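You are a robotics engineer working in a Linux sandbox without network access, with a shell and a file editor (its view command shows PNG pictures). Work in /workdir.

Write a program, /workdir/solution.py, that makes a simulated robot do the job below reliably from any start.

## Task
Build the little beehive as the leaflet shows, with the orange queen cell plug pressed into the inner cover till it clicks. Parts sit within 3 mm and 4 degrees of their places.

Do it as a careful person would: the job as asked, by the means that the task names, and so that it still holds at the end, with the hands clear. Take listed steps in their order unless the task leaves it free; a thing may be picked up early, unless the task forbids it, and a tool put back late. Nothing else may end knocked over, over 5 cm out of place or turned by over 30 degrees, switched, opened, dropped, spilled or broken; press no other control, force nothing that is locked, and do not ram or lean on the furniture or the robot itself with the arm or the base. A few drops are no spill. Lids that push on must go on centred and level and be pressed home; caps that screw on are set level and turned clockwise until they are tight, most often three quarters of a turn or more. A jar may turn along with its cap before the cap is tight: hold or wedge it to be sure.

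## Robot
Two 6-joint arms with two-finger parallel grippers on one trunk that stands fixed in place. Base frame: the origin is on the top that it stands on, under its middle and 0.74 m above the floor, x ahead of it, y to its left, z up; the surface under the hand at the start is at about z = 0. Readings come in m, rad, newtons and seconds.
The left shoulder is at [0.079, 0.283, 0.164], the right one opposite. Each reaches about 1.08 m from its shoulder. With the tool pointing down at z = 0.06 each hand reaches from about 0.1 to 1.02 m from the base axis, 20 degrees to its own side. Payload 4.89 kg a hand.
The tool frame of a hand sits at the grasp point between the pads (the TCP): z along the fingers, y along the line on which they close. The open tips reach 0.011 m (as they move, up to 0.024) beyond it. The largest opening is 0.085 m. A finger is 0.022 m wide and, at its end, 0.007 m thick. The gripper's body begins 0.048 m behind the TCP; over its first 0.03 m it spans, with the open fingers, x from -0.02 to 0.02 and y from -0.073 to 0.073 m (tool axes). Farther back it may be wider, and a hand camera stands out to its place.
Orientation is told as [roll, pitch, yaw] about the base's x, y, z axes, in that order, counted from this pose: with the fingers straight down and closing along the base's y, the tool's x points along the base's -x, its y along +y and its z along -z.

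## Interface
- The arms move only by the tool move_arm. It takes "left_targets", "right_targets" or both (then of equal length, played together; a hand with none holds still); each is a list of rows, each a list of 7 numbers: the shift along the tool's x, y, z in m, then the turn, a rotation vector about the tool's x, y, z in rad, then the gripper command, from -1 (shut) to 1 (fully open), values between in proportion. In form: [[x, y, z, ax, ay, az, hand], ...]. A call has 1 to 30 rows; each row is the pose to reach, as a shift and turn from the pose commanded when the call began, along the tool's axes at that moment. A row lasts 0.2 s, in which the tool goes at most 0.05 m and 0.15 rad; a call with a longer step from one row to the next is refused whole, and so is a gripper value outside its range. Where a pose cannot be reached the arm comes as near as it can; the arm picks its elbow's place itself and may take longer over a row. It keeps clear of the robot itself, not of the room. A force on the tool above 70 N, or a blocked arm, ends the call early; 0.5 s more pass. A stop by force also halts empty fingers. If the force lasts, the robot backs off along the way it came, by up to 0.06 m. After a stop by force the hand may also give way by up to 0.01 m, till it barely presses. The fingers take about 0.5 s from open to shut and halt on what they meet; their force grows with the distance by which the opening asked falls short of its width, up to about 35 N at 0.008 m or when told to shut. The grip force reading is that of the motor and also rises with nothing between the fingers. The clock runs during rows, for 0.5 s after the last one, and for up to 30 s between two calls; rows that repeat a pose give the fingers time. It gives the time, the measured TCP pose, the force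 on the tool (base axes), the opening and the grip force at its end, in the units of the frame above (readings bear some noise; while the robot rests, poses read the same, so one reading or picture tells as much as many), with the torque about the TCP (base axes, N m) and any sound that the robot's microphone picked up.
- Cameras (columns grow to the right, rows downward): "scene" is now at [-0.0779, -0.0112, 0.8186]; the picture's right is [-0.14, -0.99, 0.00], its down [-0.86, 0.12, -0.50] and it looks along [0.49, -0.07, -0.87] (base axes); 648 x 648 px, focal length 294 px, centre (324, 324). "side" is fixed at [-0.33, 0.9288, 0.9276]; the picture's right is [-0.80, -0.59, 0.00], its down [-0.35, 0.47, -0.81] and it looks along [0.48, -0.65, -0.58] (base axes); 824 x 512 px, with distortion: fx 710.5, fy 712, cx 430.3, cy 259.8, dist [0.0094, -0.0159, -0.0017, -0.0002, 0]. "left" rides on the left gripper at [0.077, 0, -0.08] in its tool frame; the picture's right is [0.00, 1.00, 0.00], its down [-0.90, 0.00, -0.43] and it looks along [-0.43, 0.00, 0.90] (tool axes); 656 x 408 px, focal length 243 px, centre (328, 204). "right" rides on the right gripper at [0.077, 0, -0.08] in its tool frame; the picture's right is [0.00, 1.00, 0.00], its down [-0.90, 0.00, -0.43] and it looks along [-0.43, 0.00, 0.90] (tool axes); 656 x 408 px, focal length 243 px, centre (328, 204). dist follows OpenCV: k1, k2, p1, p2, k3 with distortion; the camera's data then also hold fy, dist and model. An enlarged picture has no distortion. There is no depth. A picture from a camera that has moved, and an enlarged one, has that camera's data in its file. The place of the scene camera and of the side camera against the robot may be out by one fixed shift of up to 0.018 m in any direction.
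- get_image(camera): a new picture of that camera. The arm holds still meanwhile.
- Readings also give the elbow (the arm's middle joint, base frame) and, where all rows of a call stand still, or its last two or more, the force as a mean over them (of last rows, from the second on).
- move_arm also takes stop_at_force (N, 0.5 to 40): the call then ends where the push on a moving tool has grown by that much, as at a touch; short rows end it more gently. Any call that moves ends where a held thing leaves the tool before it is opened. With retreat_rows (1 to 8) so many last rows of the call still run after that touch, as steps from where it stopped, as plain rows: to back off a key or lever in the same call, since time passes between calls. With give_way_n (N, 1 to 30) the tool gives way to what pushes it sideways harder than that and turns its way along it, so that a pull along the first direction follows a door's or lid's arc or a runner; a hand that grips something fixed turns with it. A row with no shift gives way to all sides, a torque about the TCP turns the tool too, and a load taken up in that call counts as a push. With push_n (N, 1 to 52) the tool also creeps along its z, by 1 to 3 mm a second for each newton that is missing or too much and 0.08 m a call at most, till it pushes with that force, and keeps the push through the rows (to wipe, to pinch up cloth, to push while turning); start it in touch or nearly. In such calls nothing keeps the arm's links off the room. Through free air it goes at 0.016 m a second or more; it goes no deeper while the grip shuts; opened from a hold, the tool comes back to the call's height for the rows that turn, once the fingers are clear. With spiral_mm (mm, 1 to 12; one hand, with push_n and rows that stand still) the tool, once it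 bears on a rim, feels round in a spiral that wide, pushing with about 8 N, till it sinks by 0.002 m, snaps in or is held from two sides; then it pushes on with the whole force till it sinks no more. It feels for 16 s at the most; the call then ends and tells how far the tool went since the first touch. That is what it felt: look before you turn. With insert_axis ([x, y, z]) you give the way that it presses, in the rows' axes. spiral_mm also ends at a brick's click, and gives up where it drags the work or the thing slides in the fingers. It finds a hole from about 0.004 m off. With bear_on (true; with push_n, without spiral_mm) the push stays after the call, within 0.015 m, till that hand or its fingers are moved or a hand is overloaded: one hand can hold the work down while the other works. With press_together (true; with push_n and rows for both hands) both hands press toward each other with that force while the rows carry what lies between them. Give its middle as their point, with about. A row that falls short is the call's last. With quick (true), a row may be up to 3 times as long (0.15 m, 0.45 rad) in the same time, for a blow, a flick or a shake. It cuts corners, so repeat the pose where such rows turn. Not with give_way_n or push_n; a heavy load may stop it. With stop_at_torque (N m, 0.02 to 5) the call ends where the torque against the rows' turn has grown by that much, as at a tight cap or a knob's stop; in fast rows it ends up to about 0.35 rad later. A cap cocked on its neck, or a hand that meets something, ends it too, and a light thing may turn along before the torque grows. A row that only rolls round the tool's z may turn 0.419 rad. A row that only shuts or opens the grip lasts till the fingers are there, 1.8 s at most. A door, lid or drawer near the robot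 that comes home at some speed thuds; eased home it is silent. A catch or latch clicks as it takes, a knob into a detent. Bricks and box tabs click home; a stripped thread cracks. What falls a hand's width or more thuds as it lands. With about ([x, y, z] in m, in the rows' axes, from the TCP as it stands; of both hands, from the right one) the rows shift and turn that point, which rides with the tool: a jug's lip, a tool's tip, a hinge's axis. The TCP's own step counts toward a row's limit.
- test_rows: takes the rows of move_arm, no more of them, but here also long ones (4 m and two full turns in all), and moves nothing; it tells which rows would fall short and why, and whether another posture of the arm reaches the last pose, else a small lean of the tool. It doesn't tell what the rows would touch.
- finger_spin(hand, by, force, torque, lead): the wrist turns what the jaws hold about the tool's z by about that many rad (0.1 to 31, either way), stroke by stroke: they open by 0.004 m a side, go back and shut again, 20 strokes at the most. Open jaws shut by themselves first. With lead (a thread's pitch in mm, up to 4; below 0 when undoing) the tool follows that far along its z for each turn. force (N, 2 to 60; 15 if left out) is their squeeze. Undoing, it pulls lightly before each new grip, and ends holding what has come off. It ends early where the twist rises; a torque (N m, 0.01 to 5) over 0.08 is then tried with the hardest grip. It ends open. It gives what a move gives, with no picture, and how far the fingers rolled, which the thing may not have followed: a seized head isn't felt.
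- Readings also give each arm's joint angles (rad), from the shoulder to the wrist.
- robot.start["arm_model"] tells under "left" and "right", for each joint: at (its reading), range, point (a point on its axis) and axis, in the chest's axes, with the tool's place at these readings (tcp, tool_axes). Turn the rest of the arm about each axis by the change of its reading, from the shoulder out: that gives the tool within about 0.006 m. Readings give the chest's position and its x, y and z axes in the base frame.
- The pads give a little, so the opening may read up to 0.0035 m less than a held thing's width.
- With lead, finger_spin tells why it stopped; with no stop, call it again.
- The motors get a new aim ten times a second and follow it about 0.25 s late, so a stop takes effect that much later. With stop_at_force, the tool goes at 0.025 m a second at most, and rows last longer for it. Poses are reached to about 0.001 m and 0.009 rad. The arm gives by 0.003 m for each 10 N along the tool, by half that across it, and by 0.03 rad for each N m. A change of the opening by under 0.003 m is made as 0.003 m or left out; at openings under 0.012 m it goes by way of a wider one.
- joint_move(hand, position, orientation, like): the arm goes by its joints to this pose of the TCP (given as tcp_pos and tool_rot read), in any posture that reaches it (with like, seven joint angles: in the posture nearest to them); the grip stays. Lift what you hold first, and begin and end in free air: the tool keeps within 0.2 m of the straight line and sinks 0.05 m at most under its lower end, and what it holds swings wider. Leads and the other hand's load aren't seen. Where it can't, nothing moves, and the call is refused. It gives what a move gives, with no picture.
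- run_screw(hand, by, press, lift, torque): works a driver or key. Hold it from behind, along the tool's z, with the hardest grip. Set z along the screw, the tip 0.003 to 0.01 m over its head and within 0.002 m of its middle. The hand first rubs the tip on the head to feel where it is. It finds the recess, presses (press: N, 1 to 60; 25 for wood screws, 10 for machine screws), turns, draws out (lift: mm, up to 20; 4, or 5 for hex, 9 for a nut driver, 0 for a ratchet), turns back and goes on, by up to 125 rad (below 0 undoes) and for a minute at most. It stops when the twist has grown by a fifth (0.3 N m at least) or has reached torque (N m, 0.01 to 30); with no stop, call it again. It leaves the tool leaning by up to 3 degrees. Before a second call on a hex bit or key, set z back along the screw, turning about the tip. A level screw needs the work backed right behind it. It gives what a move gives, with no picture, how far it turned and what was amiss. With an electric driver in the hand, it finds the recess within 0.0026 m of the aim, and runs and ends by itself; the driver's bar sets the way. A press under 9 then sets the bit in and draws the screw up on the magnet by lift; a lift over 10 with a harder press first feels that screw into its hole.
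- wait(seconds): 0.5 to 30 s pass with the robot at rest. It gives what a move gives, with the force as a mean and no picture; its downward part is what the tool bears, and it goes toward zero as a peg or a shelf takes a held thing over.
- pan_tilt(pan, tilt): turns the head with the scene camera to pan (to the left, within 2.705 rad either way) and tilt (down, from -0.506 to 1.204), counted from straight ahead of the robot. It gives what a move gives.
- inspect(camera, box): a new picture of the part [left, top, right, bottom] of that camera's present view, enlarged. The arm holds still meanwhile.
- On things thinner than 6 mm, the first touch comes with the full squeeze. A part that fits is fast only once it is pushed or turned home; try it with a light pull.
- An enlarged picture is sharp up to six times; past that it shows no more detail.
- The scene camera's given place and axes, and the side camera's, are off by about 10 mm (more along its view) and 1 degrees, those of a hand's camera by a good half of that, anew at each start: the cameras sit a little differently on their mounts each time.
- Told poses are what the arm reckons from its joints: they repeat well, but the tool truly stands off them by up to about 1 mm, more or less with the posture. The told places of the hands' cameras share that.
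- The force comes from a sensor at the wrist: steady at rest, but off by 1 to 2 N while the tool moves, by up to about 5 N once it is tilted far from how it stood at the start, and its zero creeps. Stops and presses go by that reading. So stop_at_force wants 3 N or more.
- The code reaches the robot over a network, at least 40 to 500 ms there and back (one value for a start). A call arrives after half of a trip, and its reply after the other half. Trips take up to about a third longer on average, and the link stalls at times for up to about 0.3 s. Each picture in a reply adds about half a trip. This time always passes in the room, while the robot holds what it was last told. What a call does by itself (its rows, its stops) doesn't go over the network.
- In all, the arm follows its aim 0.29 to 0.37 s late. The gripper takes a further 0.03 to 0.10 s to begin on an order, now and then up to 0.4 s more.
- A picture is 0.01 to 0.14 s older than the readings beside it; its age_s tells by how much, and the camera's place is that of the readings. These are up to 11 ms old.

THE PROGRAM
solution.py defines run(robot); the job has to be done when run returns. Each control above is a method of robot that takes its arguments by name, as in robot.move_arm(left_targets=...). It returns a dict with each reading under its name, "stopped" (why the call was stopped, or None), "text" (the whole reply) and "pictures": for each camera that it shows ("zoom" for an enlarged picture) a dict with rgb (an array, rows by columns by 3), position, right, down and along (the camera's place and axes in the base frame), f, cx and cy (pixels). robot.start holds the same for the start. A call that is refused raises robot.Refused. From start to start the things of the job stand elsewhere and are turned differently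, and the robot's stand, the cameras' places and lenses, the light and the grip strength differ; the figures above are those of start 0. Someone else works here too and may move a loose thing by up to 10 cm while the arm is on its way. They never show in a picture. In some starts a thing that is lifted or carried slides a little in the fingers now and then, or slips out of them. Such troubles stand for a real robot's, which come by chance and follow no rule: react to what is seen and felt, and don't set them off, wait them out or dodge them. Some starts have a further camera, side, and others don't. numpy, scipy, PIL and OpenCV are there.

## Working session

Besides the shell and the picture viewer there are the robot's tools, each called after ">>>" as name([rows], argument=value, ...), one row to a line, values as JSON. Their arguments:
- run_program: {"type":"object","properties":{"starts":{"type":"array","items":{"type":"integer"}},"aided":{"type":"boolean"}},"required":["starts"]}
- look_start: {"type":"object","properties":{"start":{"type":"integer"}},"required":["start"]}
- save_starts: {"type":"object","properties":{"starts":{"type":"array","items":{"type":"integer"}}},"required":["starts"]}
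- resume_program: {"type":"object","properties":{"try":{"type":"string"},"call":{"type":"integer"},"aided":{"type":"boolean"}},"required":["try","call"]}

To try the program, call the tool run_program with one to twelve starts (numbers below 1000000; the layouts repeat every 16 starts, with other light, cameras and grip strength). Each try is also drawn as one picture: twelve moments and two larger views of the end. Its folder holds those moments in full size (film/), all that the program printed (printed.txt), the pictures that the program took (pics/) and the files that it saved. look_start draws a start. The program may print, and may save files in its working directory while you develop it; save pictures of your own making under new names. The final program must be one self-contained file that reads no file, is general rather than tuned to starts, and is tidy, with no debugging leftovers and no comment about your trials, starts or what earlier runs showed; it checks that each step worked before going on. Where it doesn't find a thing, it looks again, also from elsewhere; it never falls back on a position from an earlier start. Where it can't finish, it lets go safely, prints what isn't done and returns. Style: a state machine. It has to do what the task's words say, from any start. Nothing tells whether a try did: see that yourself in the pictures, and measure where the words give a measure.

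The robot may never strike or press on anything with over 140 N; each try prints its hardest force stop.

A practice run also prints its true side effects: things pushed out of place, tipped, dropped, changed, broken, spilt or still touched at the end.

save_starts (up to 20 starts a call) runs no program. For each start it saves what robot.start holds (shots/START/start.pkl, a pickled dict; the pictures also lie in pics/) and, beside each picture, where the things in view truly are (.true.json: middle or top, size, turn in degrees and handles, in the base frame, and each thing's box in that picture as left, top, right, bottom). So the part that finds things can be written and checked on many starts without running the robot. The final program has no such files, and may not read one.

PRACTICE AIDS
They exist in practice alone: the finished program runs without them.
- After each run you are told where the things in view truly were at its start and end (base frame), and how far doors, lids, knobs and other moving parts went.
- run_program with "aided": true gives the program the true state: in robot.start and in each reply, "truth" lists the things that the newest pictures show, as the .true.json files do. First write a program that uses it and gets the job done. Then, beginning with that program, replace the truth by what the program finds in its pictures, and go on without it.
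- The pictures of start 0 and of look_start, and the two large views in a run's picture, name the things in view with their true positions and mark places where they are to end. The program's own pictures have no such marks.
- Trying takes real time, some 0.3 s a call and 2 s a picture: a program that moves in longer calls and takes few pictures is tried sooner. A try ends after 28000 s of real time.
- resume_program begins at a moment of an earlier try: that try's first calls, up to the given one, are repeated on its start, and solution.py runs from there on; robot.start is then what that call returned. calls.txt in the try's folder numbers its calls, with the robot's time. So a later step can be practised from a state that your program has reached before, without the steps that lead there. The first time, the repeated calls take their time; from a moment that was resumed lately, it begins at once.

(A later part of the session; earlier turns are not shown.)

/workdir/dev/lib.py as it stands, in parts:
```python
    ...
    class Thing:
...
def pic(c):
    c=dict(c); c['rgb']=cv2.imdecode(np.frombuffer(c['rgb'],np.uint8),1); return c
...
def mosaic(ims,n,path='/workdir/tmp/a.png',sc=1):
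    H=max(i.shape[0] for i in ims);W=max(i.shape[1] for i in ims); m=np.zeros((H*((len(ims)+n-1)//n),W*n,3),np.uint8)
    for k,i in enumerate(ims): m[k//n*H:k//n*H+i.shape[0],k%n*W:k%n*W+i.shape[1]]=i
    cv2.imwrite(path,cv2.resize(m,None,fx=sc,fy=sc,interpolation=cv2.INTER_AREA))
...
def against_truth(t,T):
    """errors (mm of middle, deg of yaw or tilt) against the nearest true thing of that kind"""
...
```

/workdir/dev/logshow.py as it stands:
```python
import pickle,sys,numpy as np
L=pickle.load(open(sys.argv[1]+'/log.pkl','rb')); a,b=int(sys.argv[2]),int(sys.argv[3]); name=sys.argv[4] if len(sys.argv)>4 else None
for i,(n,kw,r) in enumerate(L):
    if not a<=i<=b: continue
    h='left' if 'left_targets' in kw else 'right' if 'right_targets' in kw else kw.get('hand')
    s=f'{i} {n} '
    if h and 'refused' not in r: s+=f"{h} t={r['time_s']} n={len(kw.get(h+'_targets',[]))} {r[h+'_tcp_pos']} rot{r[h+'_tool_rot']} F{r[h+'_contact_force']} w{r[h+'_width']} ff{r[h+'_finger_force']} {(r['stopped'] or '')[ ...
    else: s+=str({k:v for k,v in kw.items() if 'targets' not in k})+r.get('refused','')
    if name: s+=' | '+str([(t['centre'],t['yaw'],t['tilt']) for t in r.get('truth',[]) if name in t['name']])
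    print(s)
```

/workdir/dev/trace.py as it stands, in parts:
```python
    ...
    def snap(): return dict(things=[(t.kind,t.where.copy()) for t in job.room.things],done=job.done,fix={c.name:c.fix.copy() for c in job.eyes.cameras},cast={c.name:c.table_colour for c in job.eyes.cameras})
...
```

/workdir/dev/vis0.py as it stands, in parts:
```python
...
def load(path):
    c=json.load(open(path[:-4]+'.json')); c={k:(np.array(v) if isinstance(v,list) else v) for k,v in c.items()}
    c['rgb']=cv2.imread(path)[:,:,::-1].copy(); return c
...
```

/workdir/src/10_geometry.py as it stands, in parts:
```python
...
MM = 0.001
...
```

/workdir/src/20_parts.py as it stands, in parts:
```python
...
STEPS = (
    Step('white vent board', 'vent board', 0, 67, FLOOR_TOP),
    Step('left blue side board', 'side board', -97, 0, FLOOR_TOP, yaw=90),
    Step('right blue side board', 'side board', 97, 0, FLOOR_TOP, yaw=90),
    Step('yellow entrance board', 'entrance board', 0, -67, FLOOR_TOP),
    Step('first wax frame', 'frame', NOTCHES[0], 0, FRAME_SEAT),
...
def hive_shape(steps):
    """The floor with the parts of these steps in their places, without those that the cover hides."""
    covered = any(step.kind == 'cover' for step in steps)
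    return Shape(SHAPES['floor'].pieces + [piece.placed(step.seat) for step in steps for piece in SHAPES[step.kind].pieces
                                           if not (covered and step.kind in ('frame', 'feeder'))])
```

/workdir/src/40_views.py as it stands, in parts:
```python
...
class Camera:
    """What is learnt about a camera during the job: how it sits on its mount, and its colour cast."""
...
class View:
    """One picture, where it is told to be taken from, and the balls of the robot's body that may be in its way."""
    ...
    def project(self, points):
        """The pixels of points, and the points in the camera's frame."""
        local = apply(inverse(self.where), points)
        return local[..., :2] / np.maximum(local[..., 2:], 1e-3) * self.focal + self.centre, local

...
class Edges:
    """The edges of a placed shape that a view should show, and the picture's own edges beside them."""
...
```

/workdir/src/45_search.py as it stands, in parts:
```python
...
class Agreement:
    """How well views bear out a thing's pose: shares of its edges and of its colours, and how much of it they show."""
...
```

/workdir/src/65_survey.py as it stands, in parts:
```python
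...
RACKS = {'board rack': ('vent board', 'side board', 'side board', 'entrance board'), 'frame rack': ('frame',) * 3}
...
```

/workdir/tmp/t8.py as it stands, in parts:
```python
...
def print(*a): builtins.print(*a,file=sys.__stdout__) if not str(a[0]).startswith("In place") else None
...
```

View /workdir/runs/011_start3/film.png

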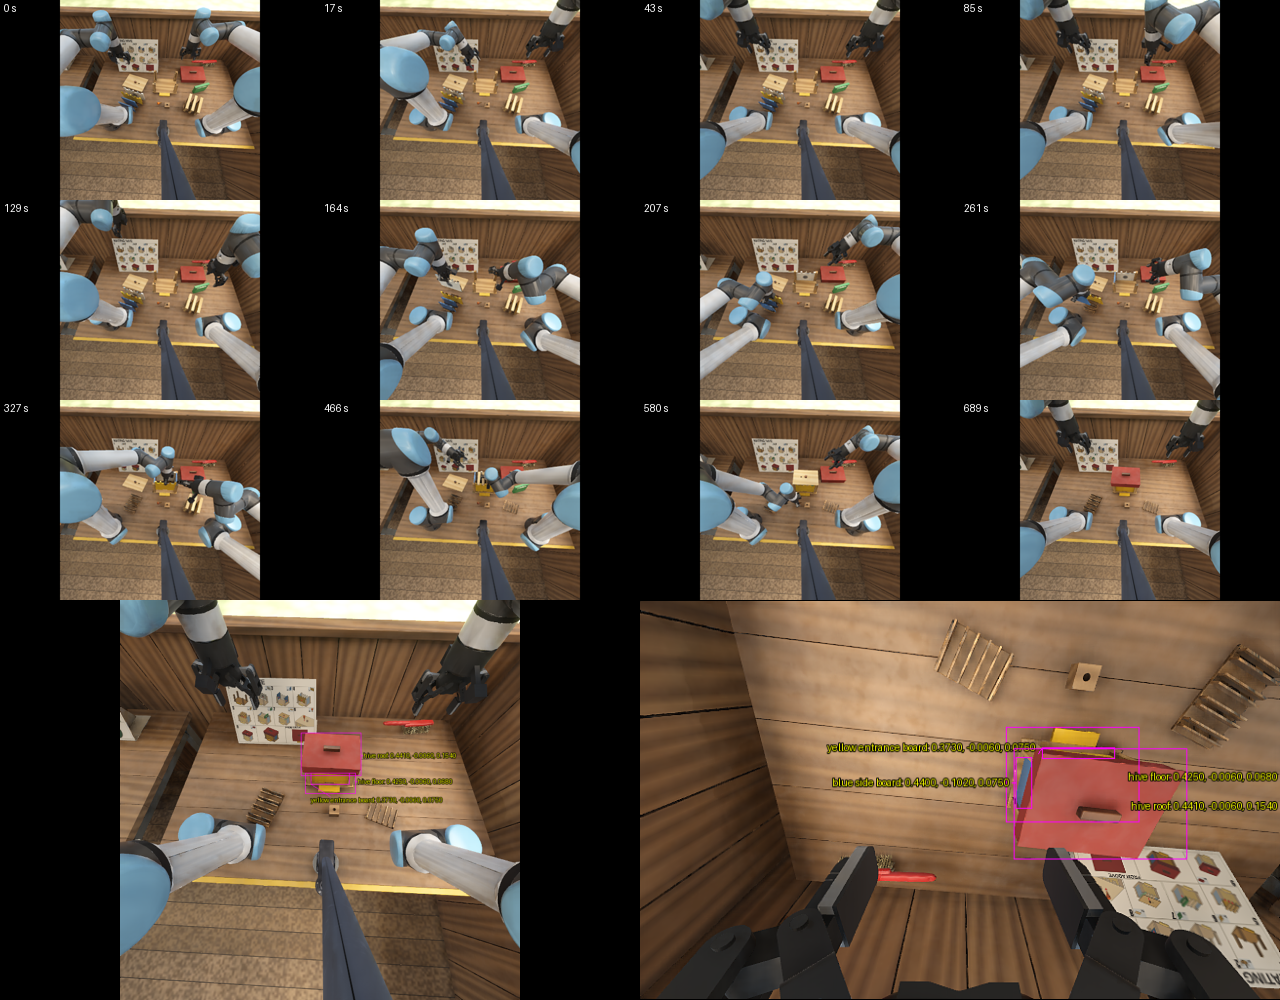

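```bash
cd /workdir; cat > dev/ev.py <<'EOF'
# ev.py run_dir [tr|ev] [from step]: analysis of a recorded run against the truth
exec(open('/workdir/dev/lib.py').read())
class Run:
    def __init__(s,path):
        s.path=path; s.L=pickle.load(open(path+'/log.pkl','rb')); d=pickle.load(open(path+'/events.pkl','rb')); s.EV,s.VS,s.TR=d['EV'],d['VS'],d['TR']
        s.cams={n:Camera(n,pic(s.L[0][2]['pictures'][n])) for n in('scene','left','right')}
    def setup(s,snap):
        for n,c in s.cams.items(): c.fix=snap['fix'][n].copy(); c.table_colour=snap['cast'][n]
        things=[Thing(k,w.copy()) for k,w in snap['things']]
        for t in things:
            if t.kind=='floor': t.shape=hive_shape(STEPS[:snap['done']])
        return things
    def view(s,i):
        name,told,body=s.VS[i]; c=list(s.L[i][2]['pictures'].values())[0]
        v=View(s.cams[name],pic(c),told,body.astype(float)); v.idx=i; return v
    def truth(s,idxs):
        T={}
        for i in idxs:
            tr=s.L[i][2].get('truth') or []
            if isinstance(tr,dict): tr=tr.get('things',tr)
            for t in tr: T[(t['name'],tuple(np.round(t['centre'],2)))]=t
        return list(T.values())
if __name__=='__main__':
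    r=Run(sys.argv[1]); mode=sys.argv[2] if len(sys.argv)>2 else 'tr'; lo=int(sys.argv[3]) if len(sys.argv)>3 else 0; hi=int(sys.argv[4]) if len(sys.argv)>4 else 99
    if mode=='tr':
        line='';last=None
        for n,d,a,b,cpu,x in r.TR:
            if not lo<=d<=hi: continue
            if d!=last: print(line); line=f'[{d}]'; last=d
            line+=f' {n}:{a}'+(f'({cpu}s)' if cpu>1.5 else '')+(f'<{x.strip()}>' if x else '')
        print(line)
    else:
        for j,e in enumerate(r.EV):
            if not lo<=e['before']['done']<=hi: continue
            T=r.truth(e['views']); A=r.setup(e['after']); B=r.setup(e['before'])
            cams=''.join(r.VS[i][0][0] for i in e['views'])
            if e['name']=='measure':
                k=e['k']; t=A[k]; V=[r.view(i) for i in e['views']]; ag=Agreement(t,V,[o for o in A if o is not t])
                print(j,e['at'],t.kind,cams,'FAILED' if e.get('failed') else '','err',against_truth(t,T),'was',np.round(against_truth(B[k],T),1) if T and against_truth(B[k],T) is not None else None,'e%.2f c%.2f s%.2f'%(ag.edges,ag.colours,ag.shown))
            elif e['name']=='locate_hive' and mode=='all':
                t=[t for t in A if t.kind=='floor'][0]; print(j,e['at'],'hive',cams,'FAILED' if e.get('failed') else '',against_truth(Thing('floor',t.where),T))
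            elif e['name']=='_take_stock':
                print(j,e['at'],'stock',cams,'cpu %.1f'%e['cpu'],collections.Counter(t.kind for t in A).total())
                if mode=='all':
                    V=[r.view(i) for i in e['views']]
                    for t in A:
                        if t.kind in RACKS or t.kind=='floor': continue
                        ag=Agreement(t,V,[o for o in A if o is not t]); print('    ',t.kind,against_truth(t,T),'e%.2f c%.2f s%.2f'%(ag.edges,ag.colours,ag.shown))
EOF
export OMP_NUM_THREADS=1; python dev/ev.py runs/011_start3 tr; python dev/ev.py runs/011_start3 all
```

```text
[0] get_bearings:1(32.7s) choose:67<vent board left cost 0.2 flaw 0.0 w 8> reach:67 grasp:73 lift:77 carry:78 align:80 lower:85 release:87 check:89
[1] choose:93 choose:93<side board left cost 0.7 flaw 0.3 w 8> reach:93 grasp:100 lift:104 carry:105 align:107 lower:112 release:114 check:116
[2] choose:120 choose:120<side board left cost 1.0 flaw 0.7 w 8> reach:120 grasp:127 lift:131 carry:132 align:134 lower:139 release:141 check:143
[3] choose:147 choose:147<entrance board left cost 0.3 flaw 0.0 w 8> reach:147 grasp:153 lift:157 carry:158 align:160 lower:165 release:167 check:169
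[4] choose:173 choose:173<frame right cost 0.5 flaw 0.2 w 22> reach:173 grasp:180 lift:184 carry:185 align:186 lower:191 release:193 check:195
[5] choose:199 choose:199<frame right cost 0.8 flaw 0.0 w 22> reach:199 grasp:204 lift:208 carry:209 align:210 lower:215 release:217 check:219
[6] choose:223 choose:223<frame right cost 1.3 flaw 0.0 w 22> reach:223 grasp:229 lift:233 carry:234 align:236 align:241 lower:246 release:248 check:250
[7] choose:254 choose:254<feeder right cost 0.4 flaw 0.0 w 22> reach:254 grasp:259 lift:263 carry:264 align:265 lower:270 release:272 check:274
[8] choose:278 choose:278<cover left cost 0.3 flaw 0.0 w 22> reach:278 grasp:285 lift:289 carry:290 align:292 lower:297 release:298 check:300
[9] choose:304 choose:304<plug left cost 0.5 flaw 0.2 w 22> reach:304 grasp:310 lift:314 carry:315 align:317 lower:322 release:323 check:325 choose:329 press:329 check:337 choose:341(2.4s)<plug left cost -10.5 flaw 0.8 w 22> reach:341
[10] choose:347<plug left cost -10.5 flaw 0.8 w 22> choose:347<roof right cost 0.3 flaw 0.0 w 18> reach:347 grasp:354 lift:358 carry:359 align:362 lower:366 release:367 check:369
[11] choose:372 choose:372 finish:372
0 59 hive lllllrrrrrsslr  [ 0.22  0.17 -0.02 -0.42  0.01]
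1 59 stock lllllrrrrrsslr cpu 20.1 12
     roof [ 0.36 -0.03  0.34  0.4   0.17] e0.70 c0.91 s18.42
     feeder [-0.04 -0.21 -0.12 -0.24  0.39] e0.79 c0.83 s16.57
     side board [-1.41 -0.22  0.24  0.12  0.25] e0.85 c0.85 s4.82
     side board [-0.69 -0.57  0.24  0.21  0.45] e0.84 c0.79 s4.57
     vent board [-0.22  0.16  0.24  0.05  0.35] e0.80 c0.73 s10.51
     cover [-0.98 -0.01 -0.4  -0.22  0.27] e0.80 c0.89 s11.86
     frame [ 0.66 -1.6  -0.04  0.1   0.85] e0.71 c0.70 s15.88
     frame [ 0.27 -0.42 -0.09  0.02  0.64] e0.77 c0.72 s7.20
     frame [-0.99  3.66  0.29 -0.2   3.37] e0.69 c0.63 s8.62
     plug [-0.38 -0.56 -0.82  0.   -1.51] e0.76 c0.61 s13.51
     entrance board [-0.42 -0.12  0.11  0.23  0.12] e0.83 c0.77 s7.60
2 66 stock lllllrrrrrsslrll cpu 6.0 13
     roof [ 0.4  -0.03  0.38  0.42  0.19] e0.71 c0.91 s19.49
     feeder [-0.04 -0.21 -0.11 -0.24  0.39] e0.79 c0.83 s16.56
     side board [-1.22 -0.24  0.45  0.01  0.26] e0.84 c0.84 s6.28
     side board [-0.64 -0.71  0.5   0.17  0.52] e0.84 c0.83 s5.66
     vent board [-0.14  0.1   0.2   0.07  0.4 ] e0.77 c0.72 s13.05
     cover [-0.77  0.07 -0.53 -0.23  0.24] e0.80 c0.89 s13.61
     frame [ 0.66 -1.59 -0.04  0.1   0.84] e0.71 c0.70 s15.88
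     frame [ 0.29 -0.43 -0.09  0.02  0.64] e0.77 c0.72 s7.19
     frame [-0.98  3.62  0.27 -0.19  3.33] e0.69 c0.63 s8.62
     plug [-0.32 -0.59 -0.7   0.   -2.26] e0.74 c0.59 s14.59
     entrance board [-0.33 -0.19  0.32  0.24  0.11] e0.81 c0.80 s9.29
     leaflet [ 0.47  0.6  -0.52  0.42  0.01] e0.59 c0.69 s8.56
3 72 vent board sl  err [ 0.21  1.13 -0.83  0.16  0.09] was [-0.1  0.1  0.2  0.1  0.4] e0.92 c0.47 s2.25
4 83 vent board slr  err [ 0.7  -0.3  -0.73 -0.22  0.26] was [ 0.6 -0.3 -1.1 -0.3  0.2] e0.84 c0.94 s3.75
5 83 hive slr  [ 0.2   0.24 -0.02 -0.27  0.01]
6 92 hive slr  [ 0.2   0.26 -0.02 -0.28  0.01]
7 92 vent board slr  err [-0.35  0.49 -0.9  -0.34  0.23] was [ 0.  -0.3 -0.2 -0.3  0.2] e0.87 c0.79 s2.76
8 99 side board slr  err [ 0.44  0.1  -0.48  0.11  0.18] was [-0.6 -0.7  0.5  0.2  0.5] e0.95 c0.93 s2.19
9 110 side board slr  err [ 0.19  0.19 -0.16 -0.32 -0.5 ] was [-0.3  0.1 -0.2 -0.4 -0.8] e0.96 c0.96 s2.98
10 110 hive slr  [ 0.2   0.18 -0.02 -0.31  0.01]
11 119 hive slr  [ 0.3   0.19 -0.02 -0.38  0.01]
12 119 side board slr  err [ 0.3   0.37 -0.39 -0.25  0.28] was [ 0.6  0.2 -0.4 -0.3  0.1] e0.98 c0.95 s1.77
13 126 side board slr  err [-1.05  0.07 -0.08  0.15  0.46] was [-1.2 -0.2  0.4  0.   0.3] e0.85 c0.69 s1.47
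14 137 side board slr  err [-0.28  0.22  0.1   0.51  0.28] was [0.6 0.2 0.2 0.4 0.1] e0.96 c0.95 s2.91
15 137 hive slr  [ 0.01  0.3  -0.02 -0.42  0.01]
16 146 hive slr  [-0.15  0.19 -0.02 -0.34  0.01]
17 146 side board slr  err [-0.34 -0.26 -0.32 -0.3   0.21] was [-0.5 -0.6 -0.2 -0.4  0.2] e0.97 c0.94 s1.53
18 152 entrance board sl  err [ 0.18  1.28 -1.3   0.31  0.17] was [-0.3 -0.2  0.3  0.2  0.1] e0.91 c0.96 s2.19
19 163 entrance board slr  err [-0.07 -0.17 -0.46 -0.26  0.2 ] was [-0.2 -1.1 -0.9 -0.4  0.1] e0.92 c0.96 s4.12
20 163 hive slr  [ 0.    0.34 -0.02 -0.3   0.01]
21 172 hive slr  [ 0.31  0.42 -0.02 -0.24  0.01]
22 172 entrance board slr  err [ 0.54  0.37 -1.09 -0.32  0.12] was [ 0.4  0.1 -0.6 -0.3  0.4] e0.94 c0.98 s3.16
23 179 frame slr  err [-1.05 -0.67  0.15 -0.12  0.39] was [ 0.7 -1.6 -0.   0.1  0.8] e0.87 c0.88 s3.65
24 189 frame slr  err [-1.13  0.35  0.52  0.2  -0.24] was [-0.3  0.1  0.7 -0.1 -0.6] e0.87 c0.66 s3.46
25 189 hive slr  [-0.02  0.26 -0.02 -0.45  0.01]
26 198 hive slr  [-0.13  0.19 -0.02 -0.41  0.01]
27 198 frame slr  err [-0.68  0.09 -0.29 -0.45  0.31] was [-1.  -0.   0.2 -0.3  0.2] e0.96 c0.79 s2.18
28 203 frame slr  err [-0.25 -0.16  0.08  0.06  0.41] was [-1.   3.6  0.3 -0.2  3.3] e0.84 c0.84 s3.80
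29 213 frame slr  err [-1.55 -0.48  0.35 -0.2  -0.3 ] was [ 0.1 -0.7  0.2 -0.4 -0.7] e0.87 c0.68 s3.44
30 213 hive slr  [ 0.06  0.14 -0.02 -0.43  0.01]
31 222 hive slr  [-0.02  0.17 -0.02 -0.44  0.01]
32 222 frame slr  err [-1.5  -1.35 -0.19 -0.24  1.2 ] was [-1.7 -0.5  0.5 -0.1  0.2] e0.97 c0.80 s1.92
33 228 frame slr  err [-0.59  0.21  0.41  0.25  0.07] was [ 0.3 -0.4 -0.1  0.   0.6] e0.85 c0.80 s3.68
34 239 frame slr  err [-2.32 -0.24 -0.66  0.   -2.63] was [ 26.    0.6  -6.6   0.  -35.5] e0.68 c0.68 s4.26
35 239 hive slr  [ 0.09  0.2  -0.02 -0.42  0.01]
36 244 frame slr  err [ 1.69 -0.16 -0.32  0.18 -0.66] was [-2.  -0.1 -2.   0.5 -2.5] e0.81 c0.73 s2.98
37 244 hive slr  [ 0.2   0.03 -0.02 -0.44  0.01]
38 253 hive slr  [ 0.01  0.15 -0.02 -0.37  0.01]
39 253 frame slr  err [-0.3  -1.73 -0.31 -0.36  2.11] was [ 1.6  0.2  0.1 -0.6  0.5] e0.97 c0.82 s1.31
40 258 feeder slr  err [ 0.78 -0.72 -0.12 -0.2   0.28] was [-0.  -0.2 -0.1 -0.2  0.4] e0.87 c0.87 s4.71
41 268 feeder slr  err [-0.55  0.33  0.55 -0.48  0.48] was [ 0.8  0.7  0.1 -0.5  0.3] e0.84 c0.90 s4.23
42 268 hive slr  [ 0.08  0.23 -0.02 -0.42  0.01]
43 277 hive slr  [ 0.09  0.22 -0.02 -0.38  0.01]
44 277 feeder slr  err [-0.36 -0.02 -0.34 -0.34  0.26] was [-0.5 -0.1  0.9 -0.5  0.2] e0.92 c0.83 s3.18
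45 284 cover slr  err [-0.49  0.59 -0.82 -0.31  0.01] was [-0.8  0.1 -0.5 -0.2  0.2] e0.90 c0.88 s4.02
46 295 cover slr  err [-0.28  0.27 -0.4   0.55  0.3 ] was [ 0.1 -0.6  0.4  0.8  0.3] e0.92 c0.78 s3.66
47 295 hive slr  [-0.26  0.04 -0.02 -0.32  0.01]
48 303 hive slr  [-0.47 -0.05 -0.02 -0.54  0.01]
49 303 cover slr  err [-0.35  0.48 -0.32 -0.11  0.07] was [-0.4  0.4 -0.1 -0.4  0.2] e0.94 c0.87 s3.82
50 309 plug sl  err [ 0.31 -1.74 -0.98  0.   -0.73] was [-0.3 -0.6 -0.7  0.  -2.3] e0.84 c0.47 s2.37
51 320 plug slr  err [ 0.38 -0.01 -0.94 -0.16  0.58] was [ 0.1 -0.5 -2.  -0.7 -0.7] e0.84 c0.40 s3.00
52 320 hive slr  [ 0.25 -0.05 -0.02 -0.36  0.01]
53 328 hive slr  [ 0.29 -0.16 -0.02 -0.25  0.01]
54 328 plug slr  err [-0.35  1.09 -0.68 -4.99  4.49] was [-0.4 -2.6 10.1 -6.5  0.4] e0.91 c0.50 s2.26
55 340 hive slr  [ 0.42 -0.17 -0.02 -0.41  0.01]
56 340 plug slr  err [-1.53  0.83 -0.22 -5.46  4.85] was [-0.3  2.1  0.3 -6.   4.5] e0.91 c0.33 s2.26
57 346 plug slr  err [  0.11   0.86  -1.01 -45.28   1.54] was [ -1.5   0.8  -0.2 -51.5   4.9] e0.91 c0.53 s2.27
58 353 roof slr  err [-0.33  0.32  1.11  0.31  0.78] was [ 0.4 -0.   0.4  0.4  0.2] e0.64 c0.92 s4.63
59 364 roof lr  err [ 0.26 -0.47  0.69 -0.29  0.28] was [ 0.1  0.9  1.1 -0.4  0.2] e0.76 c0.92 s2.47
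60 364 hive lr  [ 0.88 -0.2  -0.02 -0.63  0.01]
61 371 hive lr  [ 0.59 -0.26 -0.02 -0.57  0.01]
62 371 roof lr  err [-0.26  0.06  1.27  0.07  0.26] was [-0.5 -0.3  0.9  0.2  0.3] e0.80 c0.91 s3.05
```

```bash
cd /workdir; export OMP_NUM_THREADS=1; for s in 10 4; do python dev/ev.py runs/011_start$s tr; python dev/ev.py runs/011_start$s ev 0 0; python dev/ev.py runs/011_start$s ev 9 | head -12; done
```

```text
[0] get_bearings:1(22.6s) choose:57<vent board left cost 0.2 flaw 0.0 w 8> reach:57 grasp:63 lift:67 carry:68 align:69 lower:74 release:76 check:78
[1] choose:82 choose:82<side board left cost 0.3 flaw 0.0 w 8> reach:82 grasp:87 lift:91 carry:92 align:93 lower:98 release:100 check:102
[2] choose:106 choose:106<side board left cost 0.3 flaw 0.0 w 8> reach:106 grasp:112 lift:116 carry:117 align:118 lower:123 release:125 check:127
[3] choose:131 choose:131<entrance board left cost 0.3 flaw 0.0 w 8> reach:131 grasp:137 lift:141 carry:142 align:143 lower:148 release:150 check:152
[4] choose:156 choose:156<frame right cost 0.5 flaw 0.2 w 22> reach:156 grasp:162 lift:166 carry:167 align:168 lower:173 release:175 check:177
[5] choose:181 choose:181<frame right cost 0.4 flaw 0.0 w 22> reach:181 grasp:186 lift:190 carry:191 align:192 lower:197 release:199 check:201
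[6] choose:205 choose:205<frame right cost 0.5 flaw 0.0 w 22> reach:205 grasp:210 lift:214 carry:215 align:216 lower:221 release:223 check:225
[7] choose:229 choose:229<feeder right cost 0.5 flaw 0.0 w 22> reach:229 grasp:236 lift:240 carry:241 align:244 lower:249 release:251 check:253
[8] choose:257 choose:257<cover left cost 0.3 flaw 0.0 w 22> reach:257 grasp:264 lift:268 carry:269 align:271 lower:276 release:277 check:279
[9] choose:283 choose:283<plug left cost 2.0 flaw 0.2 w 22> reach:283 grasp:290 lift:294 carry:295(12.6s) align:297 lower:302 align:308 lower:313 align:319 lower:324 align:330 lower:335 align:341 lower:346 align:352<!! the plug is not where it was> recover:356 carry:365 align:370<!! the plug is not where it was> recover:373 carry:384 align:389<!! the plug is not where it was> recover:392 carry:402 align:407<!! the plug is not where it was> recover:410 carry:420 align:425<!! the plug is not where it was> recover:428 carry:439 align:444<!! the plug is not where it was> recover:447 carry:458 align:463<!! the plug is not where it was> recover:466 carry:477 align:482<!! the plug is not where it was> give_up:485
1 56 stock lllllrrrrrsslr cpu 15.9 13
2 62 vent board slr  err [-0.74  0.03 -0.89 -0.27  0.19] was [-0.4 -0.2 -0.5 -0.3  0.2] e0.91 c0.41 s3.42
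3 72 vent board slr  err [ 0.8  -0.37  0.16 -0.04  0.22] was [ 0.7 -0.2 -0.7 -0.1  0.3] e0.87 c0.87 s3.33
6 81 vent board slr  err [-0.33 -0.34 -0.4   0.14  0.21] was [-0.2 -0.2  0.5  0.1  0.2] e0.91 c0.91 s2.72
47 289 plug lr  err [ 1.2  -0.71 -0.09  0.   -0.62] was [ 0.7 -0.8 -0.4  0.  -2.4] e0.87 c0.50 s2.63
48 300 plug slr  err [ 0.66 -0.19 -0.71 -3.09  0.46] was [-0.1 -0.6 -1.3 -2.9 -0.9] e0.86 c0.39 s3.04
50 306 plug slr  err [ 0.23  0.14 -0.7  -2.78 -0.68] was [ 0.3  0.1 -0.2 -3.1 -0.7] e0.86 c0.42 s2.95
52 311 plug slr  err [ 0.05 -0.48  0.19 -3.99 -0.54] was [-0.2 -0.3 -0.4 -2.9 -0.6] e0.87 c0.45 s3.05
54 317 plug slr  err [-0.03 -0.18 -0.84 -4.35  0.11] was [ 0.2 -0.  -0.3 -4.4  0.3] e0.87 c0.44 s2.90
56 322 plug slr  err [ 0.12 -0.09  0.18 -4.54  0.57] was [-0.  -0.3 -0.7 -4.4  0.1] e0.87 c0.46 s3.03
58 328 plug slr  err [ 0.32  0.12 -0.77 -4.13 -0.06] was [ 0.5  0.   0.1 -4.6 -1. ] e0.87 c0.40 s2.90
60 333 plug slr  err [ 0.25 -0.49 -0.45 -4.12 -0.3 ] was [ 0.2 -0.5 -0.9 -4.1 -0.1] e0.86 c0.44 s3.05
62 339 plug slr  err [ 0.46  0.16 -0.94 -4.53  0.31] was [ 0.6  0.3 -0.2 -4.6  0.3] e0.87 c0.44 s2.90
64 344 plug slr  err [ 0.15  0.37  0.38 -4.71  1.38] was [-0.   0.2 -0.8 -4.5  0.3] e0.87 c0.47 s2.99
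66 350 plug slr  err [ 0.51 -0.33 -0.49 -5.59  8.09] was [ 0.5 -0.2  0.1 -4.1  1.3] e0.87 c0.42 s2.94
68 355 plug slr FAILED err [ 0.51 -0.43 -0.39 -5.59  8.09] was [ 0.5 -0.4 -0.4 -5.6  8.1] e0.85 c0.41 s3.05

[0] get_bearings:1(26.0s) choose:60<vent board left cost 0.5 flaw 0.3 w 8> reach:60 grasp:67 lift:71 carry:72 align:73 lower:78 release:80 check:82
[1] choose:86 choose:86<side board left cost 1.3 flaw 0.0 w 8> reach:86 grasp:92 lift:96 carry:97 align:98 lower:103 release:105 check:107
[2] choose:111 choose:111<side board left cost 1.8 flaw 1.5 w 8> reach:111 grasp:117 lift:121 carry:122 align:123 lower:128 release:130 check:132
[3] choose:136 choose:136<entrance board left cost 0.4 flaw 0.0 w 8> reach:136 grasp:142 lift:146 carry:147 align:148 lower:153 release:155 check:157
[4] choose:161 choose:161<frame right cost 0.5 flaw 0.2 w 22> reach:161 grasp:169 lift:173 carry:174 align:175 lower:180 release:182 check:184
[5] choose:188 choose:188<frame right cost 0.4 flaw 0.0 w 22> reach:188 grasp:193 lift:197 carry:198 align:199 lower:204 release:206 check:208
[6] choose:212 choose:212<frame right cost 0.4 flaw 0.0 w 22> reach:212 grasp:217 lift:221 carry:222 align:223 lower:228 release:230 check:232
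[7] choose:236 choose:236<feeder right cost 0.8 flaw 0.3 w 22> reach:236 grasp:240 lift:244 carry:245 align:246 lower:251 release:253 check:255
[8] choose:259 choose:259<cover left cost 0.3 flaw 0.0 w 22> reach:259 grasp:265 lift:269 carry:270 align:271 lower:276 release:277 check:279
[9] choose:283 choose:283<plug left cost 0.5 flaw 0.2 w 22> reach:283 grasp:289 lift:293 carry:294 align:296<!! the plug is not where it was> recover:300 carry:308 align:310<!! the plug is not where it was> recover:314 carry:321 align:323<!! the plug is not where it was> recover:327 carry:335 align:337<!! the plug is not where it was> recover:341 carry:348 align:350<!! the plug is not where it was> recover:354 carry:361 align:363<!! the plug is not where it was> recover:367 carry:375 align:377<!! the plug is not where it was> recover:381 carry:388 align:390<!! the plug is not where it was> give_up:394
1 59 stock lllllrrrrrsslr cpu 20.0 13
2 66 vent board slr  err [ 0.22  0.84  0.48 -0.1   0.34] was [-0.2  0.5  0.5 -0.1  0.2] e0.89 c0.39 s4.40
3 76 vent board slr  err [-0.97  0.12  0.86  0.3   0.35] was [-0.8  0.6  1.   0.2  0.3] e0.85 c0.91 s4.30
6 85 vent board slr  err [-0.03  0.6   0.52  0.14  0.35] was [0.5 0.5 0.7 0.3 0.4] e0.92 c0.54 s3.98
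47 288 plug sl  err [-0.01  0.2   0.17  0.   -6.85] was [-1.2 -0.4 -0.8  0.  -3.8] e0.84 c0.64 s2.63
48 299 plug slr FAILED err [-0.88  2.24  0.96  5.33 -6.7 ] was [-0.9  2.2  1.   5.3 -6.7] e0.64 c0.24 s2.59
50 307 stock ssr cpu 0.1 6
51 313 plug slr FAILED err [-0.9   1.46  0.79  5.5  -6.99] was [-0.9  1.5  0.8  5.5 -7. ] e0.65 c0.12 s2.60
53 320 stock ssr cpu 0.1 6
54 326 plug slr FAILED err [-0.55  2.03  0.62  5.93 -6.77] was [-0.6  2.   0.6  5.9 -6.8] e0.64 c0.15 s2.39
56 334 stock ssr cpu 0.1 6
57 340 plug slr FAILED err [-0.92  1.84  0.62  6.1  -6.9 ] was [-0.9  1.8  0.6  6.1 -6.9] e0.63 c0.17 s2.54
59 347 stock ssr cpu 0.1 6
60 353 plug slr FAILED err [-0.89  2.02  0.59  6.43 -6.74] was [-0.9  2.   0.6  6.4 -6.7] e0.67 c0.22 s2.62
62 360 stock ssr cpu 0.1 6
63 366 plug slr FAILED err [-0.44  1.25  1.01  5.97 -6.59] was [-0.4  1.2  1.   6.  -6.6] e0.66 c0.20 s2.51
```

```bash
cd /workdir; export OMP_NUM_THREADS=1; cat > dev/evshow.py <<'EOF'
# evshow.py run_dir event_index [half-size mm] [scale]: crops of an event's views round its thing, with and without the fitted edges
exec(open('/workdir/dev/ev.py').read().split("if __name__")[0])
def crops(r,j,half=0.04,size=330,which='after',k=None):
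    e=r.EV[j]; A=r.setup(e[which]); t=A[e['k'] if k is None else k]; ims=[[],[]]
    for i in e['views'][-4:]:
        v=r.view(i); px,loc=v.project(t.middle); h=half*v.focal/loc[2]; sc=size/(2*h)
        M=np.array([[sc,0,-(px[0]-h)*sc],[0,sc,-(px[1]-h)*sc]])
        im=cv2.warpAffine(v.rgb,M,(size,size),flags=cv2.INTER_CUBIC); ims[0].append(im[:,:,::-1].copy())
        for o in A:
            if np.linalg.norm(o.middle-t.middle)>0.25 or o.kind in RACKS: continue
            E=Edges(v,o.shape,o.where,[x for x in A if x is not o],0.002,3000)
            for u in E.pixels@M[:,:2].T+M[:,2]: cv2.circle(im,(int(round(u[0]*16)),int(round(u[1]*16))),12,(0,255,0) if o is t else (0,200,255),-1,cv2.LINE_AA,4)
        ims[1].append(im[:,:,::-1])
    return ims
if __name__=='__main__':
    r=Run(sys.argv[1]); half=float(sys.argv[3])*MM if len(sys.argv)>3 else 0.04
    ims=crops(r,int(sys.argv[2]),half,int(sys.argv[4]) if len(sys.argv)>4 else 330); mosaic(ims[0]+ims[1],len(ims[0]))
EOF
python dev/evshow.py runs/011_start4 47 35; cp tmp/a.png tmp/b.png; python dev/evshow.py runs/011_start4 48 35; python dev/logshow.py runs/011_start10 297 313 "queen cell plug" | cut -c1-260
```

```text
297 wait {'seconds': 0.5} | [([0.438, -0.151, 0.194], 41.0, 1)]
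298 inspect {'camera': 'scene', 'box': [270, 235, 378, 343]} | [([0.438, -0.151, 0.194], 41.0, 1)]
299 inspect {'camera': 'left', 'box': [128, 150, 543, 408]} | [([0.438, -0.151, 0.194], 41.0, 1)]
300 inspect {'camera': 'right', 'box': [176, 70, 518, 282]} | [([0.438, -0.151, 0.194], 41.0, 1)]
301 move_arm left t=516.8 n=1 [0.452, -0.1418, 0.217] rot[0.019, 1.07, 0.691] F[4.3, 1.9, 0.0] w0.0221 ff33.2   | [([0.439, -0.152, 0.193], 42.0, 0)]
302 move_arm left t=519.8 n=18 [0.451, -0.1429, 0.1872] rot[0.007, 1.075, 0.67] F[4.7, 1.9, 0.1] w0.0221 ff33.9 stopped in row 12 (left hand): the force on the to  | [([0.438, -0.153, 0.163], 41.0, 1)]
303 wait {'seconds': 0.5} | [([0.438, -0.153, 0.163], 41.0, 1)]
304 inspect {'camera': 'scene', 'box': [270, 235, 378, 343]} | [([0.438, -0.153, 0.163], 41.0, 1)]
305 inspect {'camera': 'left', 'box': [110, 128, 560, 408]} | [([0.438, -0.153, 0.163], 41.0, 1)]
306 inspect {'camera': 'right', 'box': [187, 83, 508, 283]} | [([0.438, -0.153, 0.163], 41.0, 1)]
307 move_arm left t=523.7 n=4 [0.4504, -0.1424, 0.2176] rot[0.009, 1.077, 0.672] F[4.7, 1.9, -1.3] w0.0221 ff33.8   | [([0.438, -0.152, 0.193], 41.0, 1)]
308 wait {'seconds': 0.5} | [([0.438, -0.152, 0.193], 41.0, 1)]
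309 inspect {'camera': 'scene', 'box': [270, 235, 378, 343]} | [([0.438, -0.152, 0.193], 41.0, 1)]
310 inspect {'camera': 'left', 'box': [131, 154, 539, 408]} | [([0.438, -0.152, 0.193], 41.0, 1)]
311 inspect {'camera': 'right', 'box': [176, 70, 518, 283]} | [([0.438, -0.152, 0.193], 41.0, 1)]
312 move_arm left t=526.8 n=1 [0.4519, -0.1415, 0.2174] rot[0.035, 1.075, 0.712] F[4.0, 1.6, -0.3] w0.0221 ff34.0   | [([0.439, -0.152, 0.193], 43.0, 1)]
313 move_arm left t=529.8 n=18 [0.4504, -0.1411, 0.1872] rot[0.019, 1.07, 0.707] F[5.0, 2.0, 0.5] w0.0221 ff33.9 stopped in row 12 (left hand): the force on the to  | [([0.438, -0.151, 0.163], 43.0, 0)]
```

View /workdir/tmp/b.png

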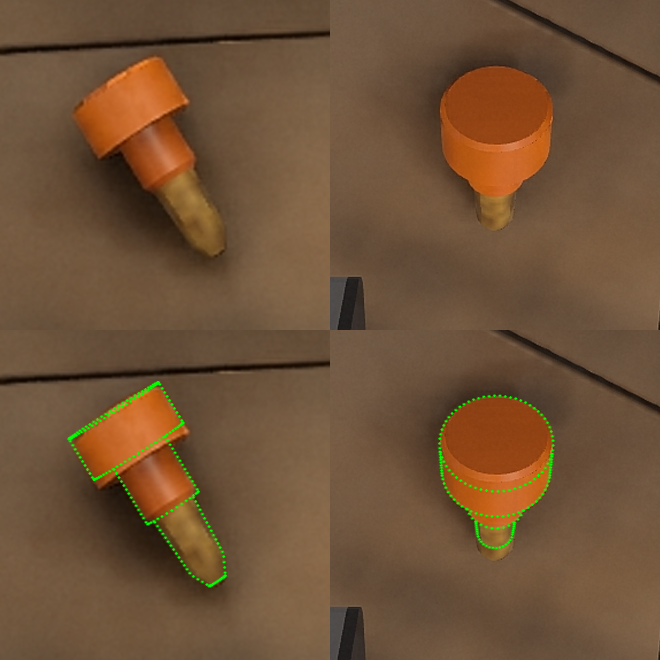

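View /workdir/tmp/a.png

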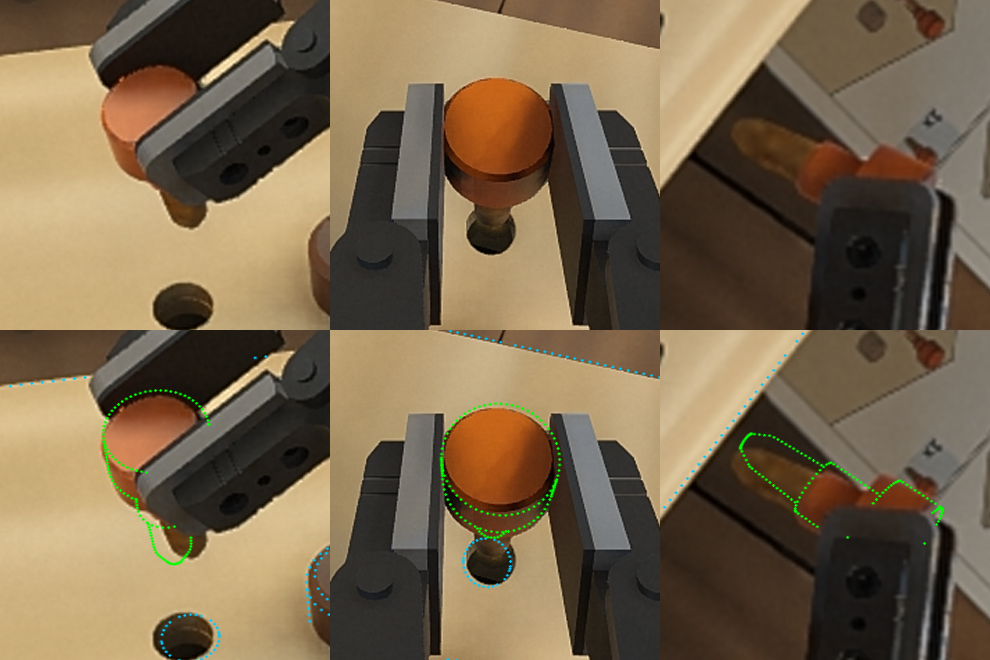

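```bash
cd /workdir; export OMP_NUM_THREADS=1; cat > tmp/p1.py <<'EOF'
exec(open('/workdir/dev/evshow.py').read().split("\nif __name__")[0])
r=Run('runs/011_start10')
js=[j for j,e in enumerate(r.EV) if e['name']=='measure' and e['before']['things'][e['k']][0]=='cover']
ims=crops(r,js[0],0.12,300); ims2=crops(r,js[2],0.12,300)
mosaic(ims[1]+ims2[1],3)
T=r.truth(r.EV[js[0]]['views']); print([t for t in T if 'cover' in t['name'] or 'plug' in t['name']])
EOF
python tmp/p1.py
```

```text
[{'name': 'inner cover', 'centre': [0.44, 0.238, 0.014], 'size': [0.218, 0.158, 0.028], 'yaw': -122.0, 'tilt': 0, 'foot_top_z': [0.0, 0.028]}, {'name': 'queen cell plug', 'centre': [0.192, -0.192, 0.008], 'size': [0.022, 0.022, 0.042], 'yaw': -26.0, 'tilt': 75, 'foot_top_z': [-0.008, 0.024]}]
```

View /workdir/tmp/a.png

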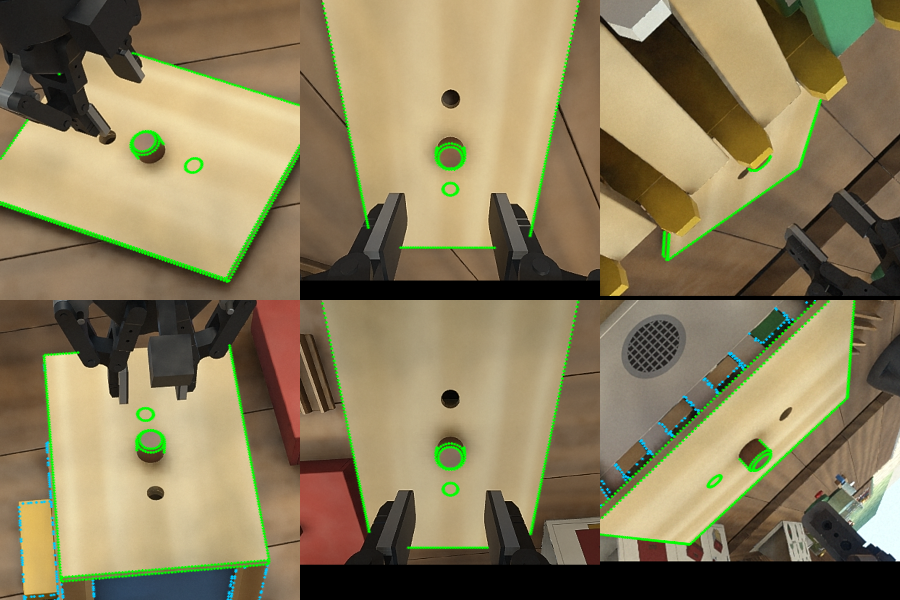

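```bash
cd /workdir; export OMP_NUM_THREADS=1; cat > tmp/p2.py <<'EOF'
exec(open('/workdir/dev/evshow.py').read().split("\nif __name__")[0])
ims=[]
for run,js in (('011_start4',[47,54]),('011_start10',[47,48]),('011_start3',[50,51,54,56,57])):
    r=Run('runs/'+run)
    for j in js:
        c=crops(r,j,0.028,260); ims+=c[0]
mosaic(ims,5)
EOF
python tmp/p2.py
```

```text
(no output)
```

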